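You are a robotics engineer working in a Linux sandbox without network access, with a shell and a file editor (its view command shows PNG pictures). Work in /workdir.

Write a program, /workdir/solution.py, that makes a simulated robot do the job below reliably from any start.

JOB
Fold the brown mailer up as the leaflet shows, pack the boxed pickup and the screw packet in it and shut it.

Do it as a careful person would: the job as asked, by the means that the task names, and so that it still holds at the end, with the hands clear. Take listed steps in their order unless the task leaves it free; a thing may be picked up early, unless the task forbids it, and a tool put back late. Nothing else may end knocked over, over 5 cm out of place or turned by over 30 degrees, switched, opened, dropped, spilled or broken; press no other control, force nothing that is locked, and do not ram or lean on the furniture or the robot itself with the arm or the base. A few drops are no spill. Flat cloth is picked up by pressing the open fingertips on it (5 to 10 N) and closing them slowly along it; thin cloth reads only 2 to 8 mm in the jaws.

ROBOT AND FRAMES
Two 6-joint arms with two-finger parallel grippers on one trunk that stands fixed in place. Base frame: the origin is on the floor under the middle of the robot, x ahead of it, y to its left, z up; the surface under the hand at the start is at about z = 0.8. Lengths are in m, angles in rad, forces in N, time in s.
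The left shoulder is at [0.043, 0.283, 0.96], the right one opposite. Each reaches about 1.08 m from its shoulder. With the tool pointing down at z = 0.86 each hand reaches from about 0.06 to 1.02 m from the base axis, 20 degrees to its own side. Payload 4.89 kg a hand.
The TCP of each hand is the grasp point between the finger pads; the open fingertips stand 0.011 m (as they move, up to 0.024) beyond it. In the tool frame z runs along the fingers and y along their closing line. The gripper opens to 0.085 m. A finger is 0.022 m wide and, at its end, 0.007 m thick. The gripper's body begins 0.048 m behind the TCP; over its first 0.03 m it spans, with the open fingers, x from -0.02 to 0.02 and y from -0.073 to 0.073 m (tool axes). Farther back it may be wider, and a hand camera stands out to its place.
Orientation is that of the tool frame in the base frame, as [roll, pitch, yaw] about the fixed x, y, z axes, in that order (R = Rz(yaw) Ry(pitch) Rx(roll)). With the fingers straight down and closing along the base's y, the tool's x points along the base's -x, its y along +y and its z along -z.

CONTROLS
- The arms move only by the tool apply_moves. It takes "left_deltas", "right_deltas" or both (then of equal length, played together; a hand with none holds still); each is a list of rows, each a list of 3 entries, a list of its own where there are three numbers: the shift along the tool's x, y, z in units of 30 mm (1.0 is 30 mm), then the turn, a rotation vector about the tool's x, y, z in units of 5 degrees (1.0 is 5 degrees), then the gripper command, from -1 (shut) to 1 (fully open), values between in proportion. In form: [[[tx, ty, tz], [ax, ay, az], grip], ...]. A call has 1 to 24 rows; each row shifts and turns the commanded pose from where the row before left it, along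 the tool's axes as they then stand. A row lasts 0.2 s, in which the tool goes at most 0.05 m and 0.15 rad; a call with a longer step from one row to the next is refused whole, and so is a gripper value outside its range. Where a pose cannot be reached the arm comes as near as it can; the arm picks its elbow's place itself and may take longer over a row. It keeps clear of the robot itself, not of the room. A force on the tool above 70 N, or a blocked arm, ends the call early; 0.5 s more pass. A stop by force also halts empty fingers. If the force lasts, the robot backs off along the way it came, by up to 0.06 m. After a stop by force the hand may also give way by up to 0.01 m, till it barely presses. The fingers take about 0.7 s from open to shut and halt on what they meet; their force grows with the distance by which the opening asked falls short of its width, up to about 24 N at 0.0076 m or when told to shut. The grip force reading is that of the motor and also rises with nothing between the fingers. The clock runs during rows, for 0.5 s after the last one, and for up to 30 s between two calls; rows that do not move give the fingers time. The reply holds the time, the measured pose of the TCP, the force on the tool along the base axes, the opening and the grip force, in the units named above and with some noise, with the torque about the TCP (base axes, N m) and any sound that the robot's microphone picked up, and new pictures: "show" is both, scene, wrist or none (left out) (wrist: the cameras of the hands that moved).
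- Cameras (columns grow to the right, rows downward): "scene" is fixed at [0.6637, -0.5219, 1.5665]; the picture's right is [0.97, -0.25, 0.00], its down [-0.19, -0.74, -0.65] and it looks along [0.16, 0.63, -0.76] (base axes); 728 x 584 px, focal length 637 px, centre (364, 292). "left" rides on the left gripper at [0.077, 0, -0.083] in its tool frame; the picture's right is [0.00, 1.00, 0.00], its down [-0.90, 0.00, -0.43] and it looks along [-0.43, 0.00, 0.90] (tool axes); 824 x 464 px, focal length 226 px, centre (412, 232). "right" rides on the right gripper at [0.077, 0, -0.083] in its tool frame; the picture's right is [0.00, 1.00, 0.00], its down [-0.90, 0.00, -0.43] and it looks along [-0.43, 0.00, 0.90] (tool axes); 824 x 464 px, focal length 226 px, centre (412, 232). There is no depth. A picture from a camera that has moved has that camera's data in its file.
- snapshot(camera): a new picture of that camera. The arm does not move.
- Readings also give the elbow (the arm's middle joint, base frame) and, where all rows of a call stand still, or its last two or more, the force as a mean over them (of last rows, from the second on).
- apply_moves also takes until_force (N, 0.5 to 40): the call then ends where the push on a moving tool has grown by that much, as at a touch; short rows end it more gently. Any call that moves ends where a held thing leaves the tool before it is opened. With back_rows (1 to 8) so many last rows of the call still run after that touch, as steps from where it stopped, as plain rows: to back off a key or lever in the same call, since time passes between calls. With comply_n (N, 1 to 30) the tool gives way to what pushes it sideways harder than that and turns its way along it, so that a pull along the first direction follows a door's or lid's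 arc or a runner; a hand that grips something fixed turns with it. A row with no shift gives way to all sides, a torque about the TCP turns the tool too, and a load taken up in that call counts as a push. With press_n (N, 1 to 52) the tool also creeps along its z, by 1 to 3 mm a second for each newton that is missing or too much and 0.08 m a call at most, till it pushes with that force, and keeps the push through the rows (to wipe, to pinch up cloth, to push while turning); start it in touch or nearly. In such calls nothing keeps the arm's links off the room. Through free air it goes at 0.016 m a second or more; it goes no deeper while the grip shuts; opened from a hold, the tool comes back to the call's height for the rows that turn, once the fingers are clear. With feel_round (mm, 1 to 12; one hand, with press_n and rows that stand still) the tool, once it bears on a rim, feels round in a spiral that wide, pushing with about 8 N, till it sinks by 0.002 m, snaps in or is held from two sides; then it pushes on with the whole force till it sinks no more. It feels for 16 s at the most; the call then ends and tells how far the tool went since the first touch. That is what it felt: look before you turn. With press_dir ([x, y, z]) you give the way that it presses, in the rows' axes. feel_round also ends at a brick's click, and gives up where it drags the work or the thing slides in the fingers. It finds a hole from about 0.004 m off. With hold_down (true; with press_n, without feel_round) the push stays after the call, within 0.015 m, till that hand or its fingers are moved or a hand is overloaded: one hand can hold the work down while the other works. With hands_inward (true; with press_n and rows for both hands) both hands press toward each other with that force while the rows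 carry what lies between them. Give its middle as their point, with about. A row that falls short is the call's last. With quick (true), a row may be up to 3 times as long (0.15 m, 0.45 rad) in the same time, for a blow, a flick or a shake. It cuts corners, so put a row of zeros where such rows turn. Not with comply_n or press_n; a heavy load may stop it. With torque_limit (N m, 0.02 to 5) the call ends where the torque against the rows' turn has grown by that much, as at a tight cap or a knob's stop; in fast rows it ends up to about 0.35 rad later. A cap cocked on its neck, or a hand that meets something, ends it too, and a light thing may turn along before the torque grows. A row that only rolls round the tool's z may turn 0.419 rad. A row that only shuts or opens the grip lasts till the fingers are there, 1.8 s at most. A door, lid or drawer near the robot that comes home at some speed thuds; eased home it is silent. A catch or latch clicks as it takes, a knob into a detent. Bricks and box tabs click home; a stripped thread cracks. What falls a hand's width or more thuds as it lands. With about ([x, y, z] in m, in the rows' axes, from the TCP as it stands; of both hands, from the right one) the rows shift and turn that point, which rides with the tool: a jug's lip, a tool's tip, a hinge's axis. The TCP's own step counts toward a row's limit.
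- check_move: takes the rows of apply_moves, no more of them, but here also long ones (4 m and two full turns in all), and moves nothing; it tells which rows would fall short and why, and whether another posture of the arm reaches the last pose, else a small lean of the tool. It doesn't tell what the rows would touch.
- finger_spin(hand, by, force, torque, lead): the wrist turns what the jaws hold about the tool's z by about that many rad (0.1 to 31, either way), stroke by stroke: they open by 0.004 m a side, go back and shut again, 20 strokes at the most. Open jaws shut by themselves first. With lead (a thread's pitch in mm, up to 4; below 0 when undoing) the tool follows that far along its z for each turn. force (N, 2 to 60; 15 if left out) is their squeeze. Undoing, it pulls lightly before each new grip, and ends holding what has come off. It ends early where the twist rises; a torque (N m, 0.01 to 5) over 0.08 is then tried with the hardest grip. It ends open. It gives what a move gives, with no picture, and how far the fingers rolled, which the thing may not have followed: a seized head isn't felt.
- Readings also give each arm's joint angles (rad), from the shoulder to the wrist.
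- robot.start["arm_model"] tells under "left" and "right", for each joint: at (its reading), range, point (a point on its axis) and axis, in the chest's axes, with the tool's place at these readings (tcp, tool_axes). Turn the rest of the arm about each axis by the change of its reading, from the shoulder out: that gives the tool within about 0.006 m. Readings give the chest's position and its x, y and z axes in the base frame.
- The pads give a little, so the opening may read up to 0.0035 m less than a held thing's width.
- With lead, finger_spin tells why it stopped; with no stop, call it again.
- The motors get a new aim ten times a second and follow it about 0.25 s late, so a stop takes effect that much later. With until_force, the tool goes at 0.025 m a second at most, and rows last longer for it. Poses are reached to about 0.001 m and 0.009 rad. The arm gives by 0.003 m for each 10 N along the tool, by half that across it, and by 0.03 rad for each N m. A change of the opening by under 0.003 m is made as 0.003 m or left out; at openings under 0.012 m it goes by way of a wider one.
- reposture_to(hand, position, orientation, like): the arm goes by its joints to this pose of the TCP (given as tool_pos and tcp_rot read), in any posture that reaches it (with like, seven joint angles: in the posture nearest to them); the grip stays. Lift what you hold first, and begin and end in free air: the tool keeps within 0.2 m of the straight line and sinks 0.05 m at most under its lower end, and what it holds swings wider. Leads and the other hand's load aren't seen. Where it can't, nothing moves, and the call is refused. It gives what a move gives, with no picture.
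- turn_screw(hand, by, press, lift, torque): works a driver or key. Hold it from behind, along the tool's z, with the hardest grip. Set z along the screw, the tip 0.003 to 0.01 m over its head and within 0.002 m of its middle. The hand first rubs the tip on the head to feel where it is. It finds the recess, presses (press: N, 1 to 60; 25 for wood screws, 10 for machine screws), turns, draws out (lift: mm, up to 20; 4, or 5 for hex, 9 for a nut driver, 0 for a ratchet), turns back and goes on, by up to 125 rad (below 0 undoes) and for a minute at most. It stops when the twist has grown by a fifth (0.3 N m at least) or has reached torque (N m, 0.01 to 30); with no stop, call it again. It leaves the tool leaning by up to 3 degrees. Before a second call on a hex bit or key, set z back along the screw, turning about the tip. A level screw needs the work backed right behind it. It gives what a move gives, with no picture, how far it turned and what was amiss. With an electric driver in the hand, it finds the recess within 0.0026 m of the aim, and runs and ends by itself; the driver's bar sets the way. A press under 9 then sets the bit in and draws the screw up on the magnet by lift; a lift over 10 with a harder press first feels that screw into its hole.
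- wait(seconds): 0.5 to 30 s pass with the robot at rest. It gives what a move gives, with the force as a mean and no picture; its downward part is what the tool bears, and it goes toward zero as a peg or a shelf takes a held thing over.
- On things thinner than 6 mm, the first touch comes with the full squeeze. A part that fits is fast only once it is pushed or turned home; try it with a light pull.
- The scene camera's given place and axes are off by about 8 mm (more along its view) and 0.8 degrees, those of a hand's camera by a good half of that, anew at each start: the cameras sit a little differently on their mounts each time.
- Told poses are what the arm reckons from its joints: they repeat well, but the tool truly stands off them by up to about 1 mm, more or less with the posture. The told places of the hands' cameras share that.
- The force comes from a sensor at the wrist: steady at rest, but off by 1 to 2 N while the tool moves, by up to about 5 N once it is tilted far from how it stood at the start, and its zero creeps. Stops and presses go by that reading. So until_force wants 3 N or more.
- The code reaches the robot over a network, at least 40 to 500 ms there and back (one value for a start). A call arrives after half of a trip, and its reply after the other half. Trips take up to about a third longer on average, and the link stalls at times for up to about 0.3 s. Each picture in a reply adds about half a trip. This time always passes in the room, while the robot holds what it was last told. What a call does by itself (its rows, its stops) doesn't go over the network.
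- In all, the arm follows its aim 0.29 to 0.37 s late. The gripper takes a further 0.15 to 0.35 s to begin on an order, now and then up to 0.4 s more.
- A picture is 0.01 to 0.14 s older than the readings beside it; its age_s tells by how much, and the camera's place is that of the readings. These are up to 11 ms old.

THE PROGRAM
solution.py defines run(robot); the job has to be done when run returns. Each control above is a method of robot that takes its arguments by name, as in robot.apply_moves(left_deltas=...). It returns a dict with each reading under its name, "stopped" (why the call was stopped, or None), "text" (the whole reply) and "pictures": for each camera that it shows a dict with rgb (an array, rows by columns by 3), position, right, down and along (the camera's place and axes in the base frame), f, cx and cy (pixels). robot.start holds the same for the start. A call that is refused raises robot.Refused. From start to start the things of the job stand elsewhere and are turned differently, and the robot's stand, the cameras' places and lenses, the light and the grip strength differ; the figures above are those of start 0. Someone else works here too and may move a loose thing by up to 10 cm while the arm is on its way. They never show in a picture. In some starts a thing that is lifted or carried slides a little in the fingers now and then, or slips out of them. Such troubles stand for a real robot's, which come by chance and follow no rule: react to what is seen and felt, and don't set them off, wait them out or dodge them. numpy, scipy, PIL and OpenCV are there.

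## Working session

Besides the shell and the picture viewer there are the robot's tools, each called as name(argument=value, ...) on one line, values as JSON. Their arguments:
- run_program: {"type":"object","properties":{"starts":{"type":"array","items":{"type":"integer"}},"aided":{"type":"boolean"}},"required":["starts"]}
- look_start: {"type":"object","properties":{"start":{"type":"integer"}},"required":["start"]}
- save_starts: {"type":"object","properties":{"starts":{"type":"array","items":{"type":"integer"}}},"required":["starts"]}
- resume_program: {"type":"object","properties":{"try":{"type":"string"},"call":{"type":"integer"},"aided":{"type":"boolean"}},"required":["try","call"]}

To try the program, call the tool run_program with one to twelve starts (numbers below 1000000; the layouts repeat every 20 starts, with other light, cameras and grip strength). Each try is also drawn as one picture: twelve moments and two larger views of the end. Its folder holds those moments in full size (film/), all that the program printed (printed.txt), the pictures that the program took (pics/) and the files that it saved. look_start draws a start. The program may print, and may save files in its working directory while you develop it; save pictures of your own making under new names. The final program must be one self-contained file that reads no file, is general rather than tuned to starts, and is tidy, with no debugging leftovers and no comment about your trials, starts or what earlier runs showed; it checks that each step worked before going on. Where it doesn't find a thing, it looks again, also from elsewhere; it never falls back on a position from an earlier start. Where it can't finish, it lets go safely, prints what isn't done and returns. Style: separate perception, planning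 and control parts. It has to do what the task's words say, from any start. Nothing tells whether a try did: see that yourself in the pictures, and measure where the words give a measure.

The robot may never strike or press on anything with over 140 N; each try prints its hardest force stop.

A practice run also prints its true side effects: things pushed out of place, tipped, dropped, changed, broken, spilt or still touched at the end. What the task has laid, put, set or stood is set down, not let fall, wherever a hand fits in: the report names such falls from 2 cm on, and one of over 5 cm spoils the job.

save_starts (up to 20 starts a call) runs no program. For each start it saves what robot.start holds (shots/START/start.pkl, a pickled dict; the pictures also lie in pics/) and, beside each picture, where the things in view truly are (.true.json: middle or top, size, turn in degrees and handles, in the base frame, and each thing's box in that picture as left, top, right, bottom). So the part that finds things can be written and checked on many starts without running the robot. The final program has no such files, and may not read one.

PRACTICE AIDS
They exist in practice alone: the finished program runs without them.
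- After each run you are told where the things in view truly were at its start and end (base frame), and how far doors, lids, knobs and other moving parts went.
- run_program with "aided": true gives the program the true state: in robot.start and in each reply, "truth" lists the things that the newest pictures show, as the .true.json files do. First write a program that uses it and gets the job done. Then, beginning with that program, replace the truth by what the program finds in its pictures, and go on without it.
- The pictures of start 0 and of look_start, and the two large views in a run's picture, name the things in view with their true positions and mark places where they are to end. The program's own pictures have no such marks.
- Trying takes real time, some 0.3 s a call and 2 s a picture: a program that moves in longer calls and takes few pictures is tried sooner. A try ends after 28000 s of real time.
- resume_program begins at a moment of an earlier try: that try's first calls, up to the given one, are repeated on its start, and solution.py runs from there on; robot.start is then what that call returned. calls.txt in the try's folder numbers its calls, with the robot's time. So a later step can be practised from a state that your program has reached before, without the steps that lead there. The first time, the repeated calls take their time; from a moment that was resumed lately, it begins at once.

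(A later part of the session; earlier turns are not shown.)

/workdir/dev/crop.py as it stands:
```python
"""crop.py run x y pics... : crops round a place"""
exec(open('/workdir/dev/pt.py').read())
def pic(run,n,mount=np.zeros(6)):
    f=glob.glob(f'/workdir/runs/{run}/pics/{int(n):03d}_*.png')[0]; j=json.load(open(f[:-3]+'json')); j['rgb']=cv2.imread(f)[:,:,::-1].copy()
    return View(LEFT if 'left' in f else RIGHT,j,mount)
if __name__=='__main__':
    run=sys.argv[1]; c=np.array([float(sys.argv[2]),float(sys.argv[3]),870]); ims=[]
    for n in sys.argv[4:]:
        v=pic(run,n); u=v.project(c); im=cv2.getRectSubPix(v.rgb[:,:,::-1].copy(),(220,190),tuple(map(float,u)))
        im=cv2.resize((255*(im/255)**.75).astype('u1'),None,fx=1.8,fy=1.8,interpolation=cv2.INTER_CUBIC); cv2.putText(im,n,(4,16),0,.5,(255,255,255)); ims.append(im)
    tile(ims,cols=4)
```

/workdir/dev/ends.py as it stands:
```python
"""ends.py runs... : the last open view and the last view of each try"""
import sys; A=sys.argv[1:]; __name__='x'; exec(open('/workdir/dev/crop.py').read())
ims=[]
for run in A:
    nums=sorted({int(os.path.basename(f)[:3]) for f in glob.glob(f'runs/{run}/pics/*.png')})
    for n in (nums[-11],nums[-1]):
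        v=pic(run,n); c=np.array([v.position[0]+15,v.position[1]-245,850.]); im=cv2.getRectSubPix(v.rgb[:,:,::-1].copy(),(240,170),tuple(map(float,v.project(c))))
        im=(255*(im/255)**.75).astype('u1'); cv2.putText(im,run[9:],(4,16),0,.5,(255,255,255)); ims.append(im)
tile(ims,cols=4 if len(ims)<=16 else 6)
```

View /workdir/view/p.jpg

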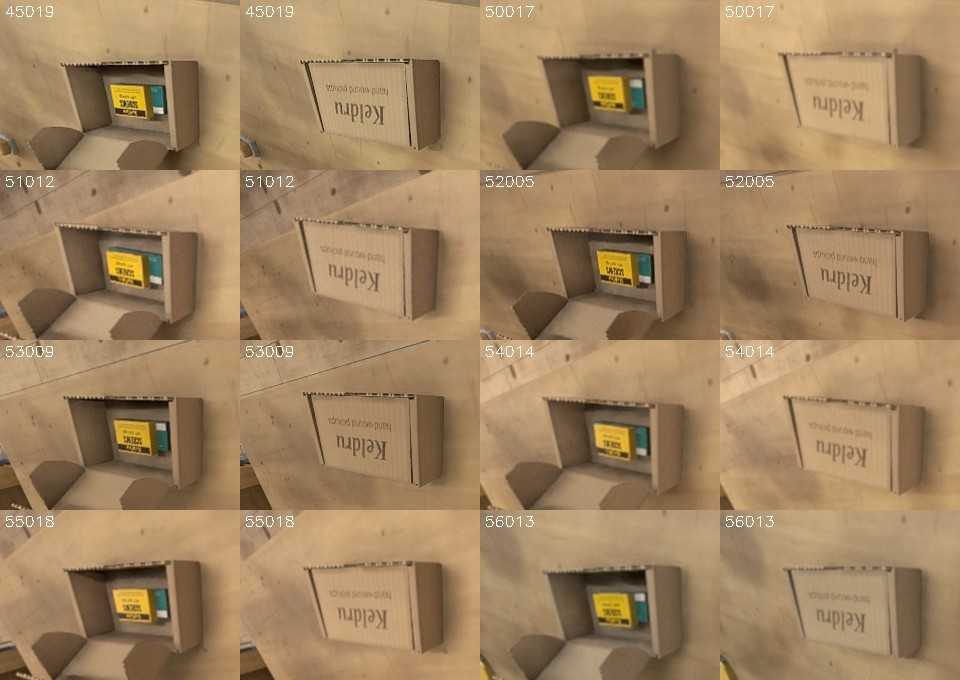

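run_program(starts=[60000,61001,62002,63003,64004,65015])

```text
start 60000: the program ran to its end; ended at 1200 s after 524 calls; force stops 0; side effects: none; picture: runs/071_start60000/film.png
truly, at the start (base frame, m): brown mailer middle [0.774, -0.01, 0.801], turned 68.0 degrees; boxed pickup middle [0.816, 0.266, 0.809], turned -167.0 degrees; brown mailer inside top [0.77, -0.009, 0.803], turned 68.0 degrees; screw packet middle [0.916, -0.15, 0.808], turned -76.0 degrees; felt polishing block middle [0.766, -0.42, 0.818], turned -82.0 degrees; brown mailer left inner wall middle [0.706, -0.18, 0.801], turned to -0.0 degrees (shut 90.0, open 0.0); brown mailer tuck flap middle [0.569, 0.072, 0.801], turned to -0.0 degrees (shut 90.0, open 0.0); brown mailer left wall top middle [0.718, -0.15, 0.801], turned to -0.0 degrees (shut 90.0, open 0.0); brown mailer right lid wing middle [0.672, 0.137, 0.801], turned to 0.0 degrees (shut 90.0, open 0.0); brown mailer left outer wall middle [0.73, -0.12, 0.801], turned to -0.0 degrees (shut 90.0, open 0.0); brown mailer lid middle [0.635, 0.046, 0.801], turned to -0.0 degrees (shut 90.0, open 0.0); brown mailer left front ear middle [0.804, -0.136, 0.801], turned to -0.0 degrees (shut 90.0, open 0.0); brown mailer left back ear middle [0.666, -0.08, 0.801], turned to 0.0 degrees (shut 90.0, open 0.0); open wax tin middle [0.925, -0.399, 0.81], turned -82.0 degrees; brown mailer right back ear middle [0.744, 0.115, 0.801], turned to 0.0 degrees (shut 90.0, open 0.0); brown mailer left lid wing middle [0.598, -0.045, 0.801], turned to 0.0 degrees (shut 90.0, open 0.0)
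truly, at the end (base frame, m): brown mailer left wall top middle [0.513, 0.076, 0.861], turned to 89.5 degrees (shut 90.0, open 0.0); brown mailer right wall top middle [0.512, -0.094, 0.861], turned to 89.8 degrees (shut 90.0, open 0.0); brown mailer left outer wall middle [0.513, 0.08, 0.831], turned to 89.5 degrees (shut 90.0, open 0.0); brown mailer left lid wing middle [0.515, 0.068, 0.837], turned to 90.7 degrees (shut 90.0, open 0.0); brown mailer right outer wall middle [0.512, -0.098, 0.831], turned to 89.5 degrees (shut 90.0, open 0.0); brown mailer right lid wing middle [0.513, -0.086, 0.837], turned to 89.0 degrees (shut 90.0, open 0.0); brown mailer left inner wall middle [0.513, 0.072, 0.832], turned to 89.8 degrees (shut 90.0, open 0.0); brown mailer right inner wall middle [0.512, -0.09, 0.832], turned to 89.5 degrees (shut 90.0, open 0.0); brown mailer lid middle [0.513, -0.009, 0.858], turned to 91.4 degrees (shut 90.0, open 0.0); brown mailer back wall middle [0.558, -0.009, 0.831], turned to 91.3 degrees (shut 90.0, open 0.0); brown mailer tuck flap middle [0.468, -0.009, 0.83], turned to 88.1 degrees (shut 90.0, open 0.0); brown mailer front wall middle [0.465, -0.009, 0.831], turned to 89.1 degrees (shut 90.0, open 0.0); cloths drawer middle [0.583, -0.192, 0.671], slid to 0.0 (shut 0.0, open 0.336); felt polishing block middle [0.766, -0.42, 0.818], turned -82.0 degrees; bench tuner switch middle [0.942, 0.324, 0.845], turned to -0.0 degrees (shut 0.0, open 50.0)
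truly, parts that move: brown mailer left inner wall turns from 90 (shut) to 0 (open) degrees: -0 at the start, -0 to 100.1 on the way, 89.8 at the end; brown mailer tuck flap turns from 90 (shut) to 0 (open) degrees: -0 at the start, -4.2 to 130.9 on the way, 88.1 at the end; brown mailer left wall top turns from 90 (shut) to 0 (open) degrees: -0 at the start, -0.4 to 98.5 on the way, 89.5 at the end; brown mailer right lid wing turns from 90 (shut) to 0 (open) degrees: 0 at the start, 0 to 162.9 on the way, 89 at the end; brown mailer left outer wall turns from 90 (shut) to 0 (open) degrees: -0 at the start, -0.3 to 90.4 on the way, 89.5 at the end; brown mailer lid turns from 90 (shut) to 0 (open) degrees: -0 at the start, -61.2 to 91.5 on the way, 91.4 at the end; brown mailer left front ear turns from 90 (shut) to 0 (open) degrees: -0 at the start, -29.6 to 165.7 on the way, 89.4 at the end; brown mailer left back ear turns from 90 (shut) to 0 (open) degrees: 0 at the start, -22.5 to 164 on the way, 89.4 at the end
The mailer is folded, packed and shut.

start 61001: the program ran to its end; ended at 1240 s after 521 calls; force stops 0; side effects: none; picture: runs/071_start61001/film.png
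truly, at the start (base frame, m): brown mailer middle [0.584, -0.011, 0.801], turned 2.0 degrees; boxed pickup middle [0.756, 0.212, 0.809], turned -14.0 degrees; brown mailer inside top [0.584, -0.007, 0.803], turned 2.0 degrees; screw packet middle [0.739, -0.241, 0.808], turned -107.0 degrees; brown mailer tuck flap middle [0.576, 0.21, 0.801], turned to -0.0 degrees (shut 90.0, open 0.0); brown mailer lid middle [0.579, 0.14, 0.801], turned to -0.0 degrees (shut 90.0, open 0.0); brown mailer right lid wing middle [0.677, 0.142, 0.801], turned to 0.0 degrees (shut 90.0, open 0.0); brown mailer back wall middle [0.581, 0.065, 0.801], turned to -0.0 degrees (shut 90.0, open 0.0); brown mailer left lid wing middle [0.48, 0.136, 0.801], turned to 0.0 degrees (shut 90.0, open 0.0); brown mailer right back ear middle [0.686, 0.067, 0.801], turned to 0.0 degrees (shut 90.0, open 0.0); brown mailer left back ear middle [0.476, 0.06, 0.801], turned to 0.0 degrees (shut 90.0, open 0.0); felt polishing block middle [0.577, -0.468, 0.818], turned -91.0 degrees; brown mailer right outer wall middle [0.702, -0.007, 0.801], turned to -0.0 degrees (shut 90.0, open 0.0); open wax tin middle [0.737, -0.471, 0.81], turned -91.0 degrees; brown mailer right wall top middle [0.734, -0.006, 0.801], turned to -0.0 degrees (shut 90.0, open 0.0); bench tuner switch middle [0.865, 0.241, 0.845], turned to -0.0 degrees (shut 0.0, open 50.0)
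truly, at the end (base frame, m): brown mailer left wall top middle [0.52, 0.08, 0.86], turned to 91.4 degrees (shut 90.0, open 0.0); brown mailer right wall top middle [0.517, -0.091, 0.861], turned to 89.7 degrees (shut 90.0, open 0.0); brown mailer left outer wall middle [0.52, 0.083, 0.831], turned to 89.5 degrees (shut 90.0, open 0.0); brown mailer left lid wing middle [0.521, 0.071, 0.837], turned to 90.2 degrees (shut 90.0, open 0.0); brown mailer right outer wall middle [0.516, -0.094, 0.831], turned to 89.5 degrees (shut 90.0, open 0.0); brown mailer right lid wing middle [0.518, -0.083, 0.837], turned to 89.3 degrees (shut 90.0, open 0.0); brown mailer left inner wall middle [0.52, 0.076, 0.832], turned to 87.9 degrees (shut 90.0, open 0.0); brown mailer right inner wall middle [0.517, -0.087, 0.832], turned to 89.6 degrees (shut 90.0, open 0.0); brown mailer lid middle [0.518, -0.006, 0.858], turned to 91.4 degrees (shut 90.0, open 0.0); brown mailer back wall middle [0.564, -0.006, 0.831], turned to 91.3 degrees (shut 90.0, open 0.0); brown mailer tuck flap middle [0.474, -0.005, 0.83], turned to 88.2 degrees (shut 90.0, open 0.0); brown mailer front wall middle [0.471, -0.005, 0.831], turned to 89.1 degrees (shut 90.0, open 0.0); felt polishing block middle [0.577, -0.468, 0.818], turned -91.0 degrees; bench tuner switch middle [0.865, 0.241, 0.845], turned to -0.0 degrees (shut 0.0, open 50.0); open wax tin middle [0.737, -0.471, 0.81], turned -91.0 degrees; mailer leaflet middle [0.924, -0.132, 0.943], turned -86.0 degrees
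truly, parts that move: brown mailer tuck flap turns from 90 (shut) to 0 (open) degrees: -0 at the start, -4.2 to 132.4 on the way, 88.2 at the end; brown mailer lid turns from 90 (shut) to 0 (open) degrees: -0 at the start, -61.4 to 91.5 on the way, 91.4 at the end; brown mailer right lid wing turns from 90 (shut) to 0 (open) degrees: 0 at the start, 0 to 163.7 on the way, 89.3 at the end; brown mailer back wall turns from 90 (shut) to 0 (open) degrees: -0 at the start, -0 to 145.9 on the way, 91.3 at the end; brown mailer left lid wing turns from 90 (shut) to 0 (open) degrees: 0 at the start, -0.7 to 163.9 on the way, 90.2 at the end; brown mailer right back ear turns from 90 (shut) to 0 (open) degrees: 0 at the start, -22.5 to 161.2 on the way, 89.4 at the end; brown mailer left back ear turns from 90 (shut) to 0 (open) degrees: 0 at the start, -22.5 to 164.8 on the way, 89.4 at the end; brown mailer right outer wall turns from 90 (shut) to 0 (open) degrees: -0 at the start, -0 to 90.4 on the way, 89.5 at the end
The mailer is folded, packed and shut.

start 62002: the program ran to its end; ended at 1223 s after 519 calls; force stops 0; side effects: none; picture: runs/071_start62002/film.png
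truly, at the start (base frame, m): brown mailer middle [0.693, 0.056, 0.801], turned 82.0 degrees; boxed pickup middle [0.753, 0.353, 0.809], turned 160.0 degrees; brown mailer inside top [0.689, 0.056, 0.803], turned 82.0 degrees; screw packet middle [0.842, -0.077, 0.808], turned -49.0 degrees; brown mailer left inner wall middle [0.667, -0.125, 0.801], turned to -0.0 degrees (shut 90.0, open 0.0); felt polishing block middle [0.704, -0.364, 0.818], turned -81.0 degrees; brown mailer left wall top middle [0.672, -0.094, 0.801], turned to -0.0 degrees (shut 90.0, open 0.0); brown mailer right inner wall middle [0.718, 0.237, 0.801], turned to -0.0 degrees (shut 90.0, open 0.0); brown mailer right wall top middle [0.714, 0.205, 0.801], turned to -0.0 degrees (shut 90.0, open 0.0); brown mailer left outer wall middle [0.676, -0.061, 0.801], turned to -0.0 degrees (shut 90.0, open 0.0); brown mailer right back ear middle [0.634, 0.17, 0.801], turned to 0.0 degrees (shut 90.0, open 0.0); bench tuner switch middle [0.855, 0.386, 0.845], turned to -0.0 degrees (shut 0.0, open 50.0); brown mailer right lid wing middle [0.558, 0.174, 0.801], turned to 0.0 degrees (shut 90.0, open 0.0); brown mailer right outer wall middle [0.709, 0.172, 0.801], turned to -0.0 degrees (shut 90.0, open 0.0); brown mailer left back ear middle [0.604, -0.038, 0.801], turned to 0.0 degrees (shut 90.0, open 0.0); brown mailer left front ear middle [0.752, -0.059, 0.801], turned to -0.0 degrees (shut 90.0, open 0.0)
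truly, at the end (base frame, m): brown mailer right wall top middle [0.519, -0.091, 0.861], turned to 88.8 degrees (shut 90.0, open 0.0); brown mailer left wall top middle [0.517, 0.08, 0.861], turned to 89.4 degrees (shut 90.0, open 0.0); brown mailer right outer wall middle [0.519, -0.094, 0.831], turned to 89.5 degrees (shut 90.0, open 0.0); brown mailer right lid wing middle [0.52, -0.083, 0.837], turned to 89.0 degrees (shut 90.0, open 0.0); brown mailer left outer wall middle [0.517, 0.083, 0.831], turned to 89.5 degrees (shut 90.0, open 0.0); brown mailer right inner wall middle [0.519, -0.087, 0.832], turned to 90.5 degrees (shut 90.0, open 0.0); brown mailer left lid wing middle [0.519, 0.071, 0.837], turned to 92.0 degrees (shut 90.0, open 0.0); brown mailer left inner wall middle [0.517, 0.076, 0.832], turned to 89.9 degrees (shut 90.0, open 0.0); brown mailer lid middle [0.518, -0.006, 0.858], turned to 91.5 degrees (shut 90.0, open 0.0); brown mailer back wall middle [0.564, -0.005, 0.831], turned to 91.3 degrees (shut 90.0, open 0.0); felt polishing block middle [0.704, -0.364, 0.818], turned -81.0 degrees; brown mailer tuck flap middle [0.474, -0.006, 0.83], turned to 88.1 degrees (shut 90.0, open 0.0); brown mailer front wall middle [0.471, -0.006, 0.831], turned to 89.1 degrees (shut 90.0, open 0.0); cloths drawer middle [0.513, -0.142, 0.671], slid to 0.0 (shut 0.0, open 0.336); open wax tin middle [0.862, -0.337, 0.81], turned -81.0 degrees; bench tuner switch middle [0.855, 0.386, 0.845], turned to -0.0 degrees (shut 0.0, open 50.0)
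truly, parts that move: brown mailer left inner wall turns from 90 (shut) to 0 (open) degrees: -0 at the start, -0 to 108.6 on the way, 89.9 at the end; brown mailer left wall top turns from 90 (shut) to 0 (open) degrees: -0 at the start, -0.3 to 98.6 on the way, 89.4 at the end; brown mailer right inner wall turns from 90 (shut) to 0 (open) degrees: -0 at the start, -0 to 109.3 on the way, 90.5 at the end; brown mailer right wall top turns from 90 (shut) to 0 (open) degrees: -0 at the start, -0 to 94.7 on the way, 88.8 at the end; brown mailer left outer wall turns from 90 (shut) to 0 (open) degrees: -0 at the start, -0.1 to 90.4 on the way, 89.5 at the end; brown mailer right back ear turns from 90 (shut) to 0 (open) degrees: 0 at the start, -22.1 to 160.2 on the way, 89.4 at the end; bench tuner switch turns from 0 (shut) to 50 (open) degrees: -0 at the start, -0 to -0 on the way, -0 at the end; brown mailer right lid wing turns from 90 (shut) to 0 (open) degrees: 0 at the start, 0 to 163.2 on the way, 89 at the end
The mailer is folded, packed and shut.

start 63003: the program ran to its end; ended at 1462 s after 526 calls; force stops 0; side effects: none; picture: runs/071_start63003/film.png
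truly, at the start (base frame, m): brown mailer middle [0.705, 0.116, 0.801], turned 136.0 degrees; boxed pickup middle [0.89, 0.149, 0.809], turned -111.0 degrees; brown mailer inside top [0.702, 0.113, 0.803], turned 136.0 degrees; screw packet middle [0.77, -0.169, 0.808], turned -98.0 degrees; brown mailer right inner wall middle [0.574, 0.244, 0.801], turned to -0.0 degrees (shut 90.0, open 0.0); brown mailer right wall top middle [0.597, 0.222, 0.801], turned to -0.0 degrees (shut 90.0, open 0.0); brown mailer right outer wall middle [0.621, 0.199, 0.801], turned to -0.0 degrees (shut 90.0, open 0.0); brown mailer tuck flap middle [0.551, -0.042, 0.801], turned to -0.0 degrees (shut 90.0, open 0.0); brown mailer right front ear middle [0.682, 0.243, 0.801], turned to -0.0 degrees (shut 90.0, open 0.0); brown mailer left lid wing middle [0.671, -0.06, 0.801], turned to 0.0 degrees (shut 90.0, open 0.0); brown mailer lid middle [0.6, 0.009, 0.801], turned to -0.0 degrees (shut 90.0, open 0.0); brown mailer right back ear middle [0.578, 0.136, 0.801], turned to 0.0 degrees (shut 90.0, open 0.0); brown mailer right lid wing middle [0.53, 0.077, 0.801], turned to 0.0 degrees (shut 90.0, open 0.0); brown mailer left back ear middle [0.728, -0.01, 0.801], turned to 0.0 degrees (shut 90.0, open 0.0); brown mailer back wall middle [0.652, 0.062, 0.801], turned to -0.0 degrees (shut 90.0, open 0.0); brown mailer front wall middle [0.758, 0.171, 0.801], turned to -0.0 degrees (shut 90.0, open 0.0)
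truly, at the end (base frame, m): brown mailer right wall top middle [0.517, -0.086, 0.861], turned to 88.8 degrees (shut 90.0, open 0.0); brown mailer left wall top middle [0.514, 0.084, 0.861], turned to 89.3 degrees (shut 90.0, open 0.0); brown mailer right outer wall middle [0.517, -0.09, 0.831], turned to 89.5 degrees (shut 90.0, open 0.0); brown mailer right lid wing middle [0.519, -0.078, 0.837], turned to 90.2 degrees (shut 90.0, open 0.0); brown mailer left outer wall middle [0.514, 0.087, 0.831], turned to 89.5 degrees (shut 90.0, open 0.0); brown mailer right inner wall middle [0.517, -0.083, 0.832], turned to 90.5 degrees (shut 90.0, open 0.0); brown mailer left lid wing middle [0.515, 0.075, 0.837], turned to 91.9 degrees (shut 90.0, open 0.0); brown mailer left inner wall middle [0.514, 0.08, 0.832], turned to 90.0 degrees (shut 90.0, open 0.0); brown mailer lid middle [0.516, -0.001, 0.858], turned to 91.4 degrees (shut 90.0, open 0.0); brown mailer back wall middle [0.561, 0.0, 0.831], turned to 91.3 degrees (shut 90.0, open 0.0); felt polishing block middle [0.557, -0.415, 0.818], turned -105.0 degrees; brown mailer tuck flap middle [0.471, -0.002, 0.83], turned to 88.2 degrees (shut 90.0, open 0.0); brown mailer front wall middle [0.468, -0.002, 0.831], turned to 89.1 degrees (shut 90.0, open 0.0); open wax tin middle [0.712, -0.457, 0.81], turned -105.0 degrees; cloths drawer middle [0.475, -0.135, 0.671], slid to 0.0 (shut 0.0, open 0.336); mailer leaflet middle [0.934, -0.156, 0.943], turned -98.0 degrees
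truly, parts that move: brown mailer right inner wall turns from 90 (shut) to 0 (open) degrees: -0 at the start, -0 to 110.6 on the way, 90.5 at the end; brown mailer right wall top turns from 90 (shut) to 0 (open) degrees: -0 at the start, -0 to 98.7 on the way, 88.8 at the end; brown mailer right outer wall turns from 90 (shut) to 0 (open) degrees: -0 at the start, -0 to 90.4 on the way, 89.5 at the end; brown mailer tuck flap turns from 90 (shut) to 0 (open) degrees: -0 at the start, -4 to 130.6 on the way, 88.2 at the end; brown mailer right front ear turns from 90 (shut) to 0 (open) degrees: -0 at the start, -30.1 to 162.8 on the way, 89.4 at the end; brown mailer left lid wing turns from 90 (shut) to 0 (open) degrees: 0 at the start, -0.7 to 164.2 on the way, 91.9 at the end; brown mailer lid turns from 90 (shut) to 0 (open) degrees: -0 at the start, -61.3 to 91.5 on the way, 91.4 at the end; brown mailer right back ear turns from 90 (shut) to 0 (open) degrees: 0 at the start, -22.7 to 159.6 on the way, 89.4 at the end
The mailer is folded, packed and shut.

start 64004: the program ran to its end; ended at 1372 s after 535 calls; force stops 0; side effects: none; picture: runs/071_start64004/film.png
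truly, at the start (base frame, m): brown mailer middle [0.63, -0.122, 0.801], turned 75.0 degrees; boxed pickup middle [0.732, 0.208, 0.809], turned -95.0 degrees; brown mailer inside top [0.626, -0.121, 0.803], turned 75.0 degrees; screw packet middle [0.804, -0.221, 0.808], turned -77.0 degrees; brown mailer left inner wall middle [0.582, -0.299, 0.801], turned to -0.0 degrees (shut 90.0, open 0.0); brown mailer left wall top middle [0.591, -0.268, 0.801], turned to -0.0 degrees (shut 90.0, open 0.0); brown mailer left outer wall middle [0.599, -0.236, 0.801], turned to -0.0 degrees (shut 90.0, open 0.0); brown mailer left back ear middle [0.531, -0.204, 0.801], turned to 0.0 degrees (shut 90.0, open 0.0); brown mailer left front ear middle [0.674, -0.243, 0.801], turned to -0.0 degrees (shut 90.0, open 0.0); felt polishing block middle [0.681, -0.496, 0.818], turned -83.0 degrees; brown mailer left lid wing middle [0.46, -0.178, 0.801], turned to 0.0 degrees (shut 90.0, open 0.0); brown mailer right inner wall middle [0.678, 0.054, 0.801], turned to -0.0 degrees (shut 90.0, open 0.0); bench tuner switch middle [0.868, 0.246, 0.845], turned to -0.0 degrees (shut 0.0, open 50.0); brown mailer right wall top middle [0.67, 0.023, 0.801], turned to -0.0 degrees (shut 90.0, open 0.0); brown mailer back wall middle [0.557, -0.102, 0.801], turned to -0.0 degrees (shut 90.0, open 0.0); brown mailer right back ear middle [0.586, -0.002, 0.801], turned to 0.0 degrees (shut 90.0, open 0.0)
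truly, at the end (base frame, m): brown mailer left wall top middle [0.51, 0.078, 0.86], turned to 90.7 degrees (shut 90.0, open 0.0); brown mailer right wall top middle [0.502, -0.092, 0.861], turned to 89.1 degrees (shut 90.0, open 0.0); brown mailer left outer wall middle [0.51, 0.082, 0.831], turned to 89.5 degrees (shut 90.0, open 0.0); brown mailer left lid wing middle [0.511, 0.07, 0.837], turned to 91.2 degrees (shut 90.0, open 0.0); brown mailer right outer wall middle [0.502, -0.095, 0.831], turned to 89.5 degrees (shut 90.0, open 0.0); brown mailer right lid wing middle [0.504, -0.084, 0.837], turned to 89.3 degrees (shut 90.0, open 0.0); brown mailer left inner wall middle [0.51, 0.075, 0.832], turned to 88.6 degrees (shut 90.0, open 0.0); brown mailer right inner wall middle [0.502, -0.088, 0.832], turned to 90.2 degrees (shut 90.0, open 0.0); brown mailer lid middle [0.506, -0.007, 0.858], turned to 91.4 degrees (shut 90.0, open 0.0); brown mailer back wall middle [0.552, -0.009, 0.831], turned to 91.3 degrees (shut 90.0, open 0.0); brown mailer tuck flap middle [0.462, -0.005, 0.83], turned to 88.1 degrees (shut 90.0, open 0.0); brown mailer front wall middle [0.459, -0.004, 0.831], turned to 89.1 degrees (shut 90.0, open 0.0); cloths drawer middle [0.501, -0.265, 0.671], slid to 0.0 (shut 0.0, open 0.336); bench tuner switch middle [0.868, 0.246, 0.845], turned to -0.0 degrees (shut 0.0, open 50.0); felt polishing block middle [0.681, -0.496, 0.818], turned -83.0 degrees; battery tester test button middle [0.873, 0.395, 0.842], slid to -0.0 (shut 0.0, open 0.004)
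truly, parts that move: brown mailer left inner wall turns from 90 (shut) to 0 (open) degrees: -0 at the start, -0 to 102.5 on the way, 88.6 at the end; brown mailer left wall top turns from 90 (shut) to 0 (open) degrees: -0 at the start, -0.4 to 98.8 on the way, 90.7 at the end; brown mailer left outer wall turns from 90 (shut) to 0 (open) degrees: -0 at the start, -0.6 to 90.4 on the way, 89.5 at the end; brown mailer left back ear turns from 90 (shut) to 0 (open) degrees: 0 at the start, -23.4 to 164.1 on the way, 89.4 at the end; brown mailer left front ear turns from 90 (shut) to 0 (open) degrees: -0 at the start, -32.3 to 167.9 on the way, 89.4 at the end; brown mailer left lid wing turns from 90 (shut) to 0 (open) degrees: 0 at the start, -0.9 to 164 on the way, 91.2 at the end; brown mailer right inner wall turns from 90 (shut) to 0 (open) degrees: -0 at the start, -0 to 110 on the way, 90.2 at the end; bench tuner switch turns from 0 (shut) to 50 (open) degrees: -0 at the start, -0 to -0 on the way, -0 at the end
The mailer is folded, packed and shut.

start 65015: the program ran to its end; ended at 1264 s after 535 calls; force stops 0; side effects: none; picture: runs/071_start65015/film.png
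truly, at the start (base frame, m): brown mailer middle [0.61, 0.149, 0.801], turned 104.0 degrees; boxed pickup middle [0.697, 0.432, 0.809], turned -85.0 degrees; brown mailer inside top [0.606, 0.148, 0.803], turned 104.0 degrees; screw packet middle [0.788, 0.024, 0.808], turned -70.0 degrees; brown mailer left inner wall middle [0.654, -0.029, 0.801], turned to -0.0 degrees (shut 90.0, open 0.0); brown mailer left back ear middle [0.563, 0.029, 0.801], turned to 0.0 degrees (shut 90.0, open 0.0); brown mailer left lid wing middle [0.488, 0.017, 0.801], turned to 0.0 degrees (shut 90.0, open 0.0); brown mailer left wall top middle [0.647, 0.002, 0.801], turned to -0.0 degrees (shut 90.0, open 0.0); brown mailer left outer wall middle [0.639, 0.034, 0.801], turned to -0.0 degrees (shut 90.0, open 0.0); felt polishing block middle [0.702, -0.278, 0.818], turned -79.0 degrees; brown mailer right inner wall middle [0.566, 0.326, 0.801], turned to -0.0 degrees (shut 90.0, open 0.0); brown mailer right wall top middle [0.574, 0.295, 0.801], turned to -0.0 degrees (shut 90.0, open 0.0); brown mailer left front ear middle [0.708, 0.065, 0.801], turned to -0.0 degrees (shut 90.0, open 0.0); brown mailer lid middle [0.464, 0.112, 0.801], turned to -0.0 degrees (shut 90.0, open 0.0); brown mailer back wall middle [0.536, 0.13, 0.801], turned to -0.0 degrees (shut 90.0, open 0.0); bench tuner switch middle [0.827, 0.477, 0.845], turned to -0.0 degrees (shut 0.0, open 50.0)
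truly, at the end (base frame, m): brown mailer left wall top middle [0.52, 0.081, 0.861], turned to 89.1 degrees (shut 90.0, open 0.0); brown mailer right wall top middle [0.519, -0.089, 0.861], turned to 88.4 degrees (shut 90.0, open 0.0); brown mailer left outer wall middle [0.52, 0.085, 0.831], turned to 89.5 degrees (shut 90.0, open 0.0); brown mailer left lid wing middle [0.522, 0.072, 0.837], turned to 91.4 degrees (shut 90.0, open 0.0); brown mailer right outer wall middle [0.519, -0.093, 0.831], turned to 89.5 degrees (shut 90.0, open 0.0); brown mailer left inner wall middle [0.52, 0.077, 0.832], turned to 90.2 degrees (shut 90.0, open 0.0); brown mailer right lid wing middle [0.521, -0.081, 0.837], turned to 89.5 degrees (shut 90.0, open 0.0); brown mailer right inner wall middle [0.519, -0.085, 0.832], turned to 90.9 degrees (shut 90.0, open 0.0); felt polishing block middle [0.702, -0.278, 0.818], turned -79.0 degrees; brown mailer lid middle [0.52, -0.004, 0.858], turned to 91.4 degrees (shut 90.0, open 0.0); brown mailer back wall middle [0.566, -0.004, 0.831], turned to 91.3 degrees (shut 90.0, open 0.0); brown mailer tuck flap middle [0.476, -0.004, 0.83], turned to 88.2 degrees (shut 90.0, open 0.0); brown mailer front wall middle [0.473, -0.004, 0.831], turned to 89.1 degrees (shut 90.0, open 0.0); open wax tin middle [0.859, -0.246, 0.81], turned -79.0 degrees; cloths drawer middle [0.503, -0.062, 0.671], slid to 0.0 (shut 0.0, open 0.336); mailer leaflet middle [0.965, 0.12, 0.943], turned -78.0 degrees
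truly, parts that move: brown mailer left inner wall turns from 90 (shut) to 0 (open) degrees: -0 at the start, -0 to 107.8 on the way, 90.2 at the end; brown mailer left back ear turns from 90 (shut) to 0 (open) degrees: 0 at the start, -20.1 to 168.2 on the way, 89.4 at the end; brown mailer left lid wing turns from 90 (shut) to 0 (open) degrees: 0 at the start, -1.4 to 166.5 on the way, 91.4 at the end; brown mailer left wall top turns from 90 (shut) to 0 (open) degrees: -0 at the start, -0.4 to 98.9 on the way, 89.1 at the end; brown mailer left outer wall turns from 90 (shut) to 0 (open) degrees: -0 at the start, -0.5 to 90.4 on the way, 89.5 at the end; brown mailer right inner wall turns from 90 (shut) to 0 (open) degrees: -0 at the start, -0 to 109.2 on the way, 90.9 at the end; brown mailer right wall top turns from 90 (shut) to 0 (open) degrees: -0 at the start, -0 to 97.7 on the way, 88.4 at the end; brown mailer left front ear turns from 90 (shut) to 0 (open) degrees: -0 at the start, -30.4 to 163.9 on the way, 89.4 at the end
The mailer is folded, packed and shut.
```

```bash
cd /workdir && ls && ls runs | tail -20 && cmp solution.py old/final_v4.py && echo same && wc solution.py && python3 dev/ends.py $(ls runs | grep ^071)
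```

```text
dev
old
pics
runs
shots
solution.py
src
st
start0
view
066_start43017
066_start44018
066_start45019
067_start45019
068_start45019
069_start4309
070_start45019
070_start50017
070_start51012
070_start52005
070_start53009
070_start54014
070_start55018
070_start56013
071_start60000
071_start61001
071_start62002
071_start63003
071_start64004
071_start65015
same
 1479  7984 70382 solution.py
```

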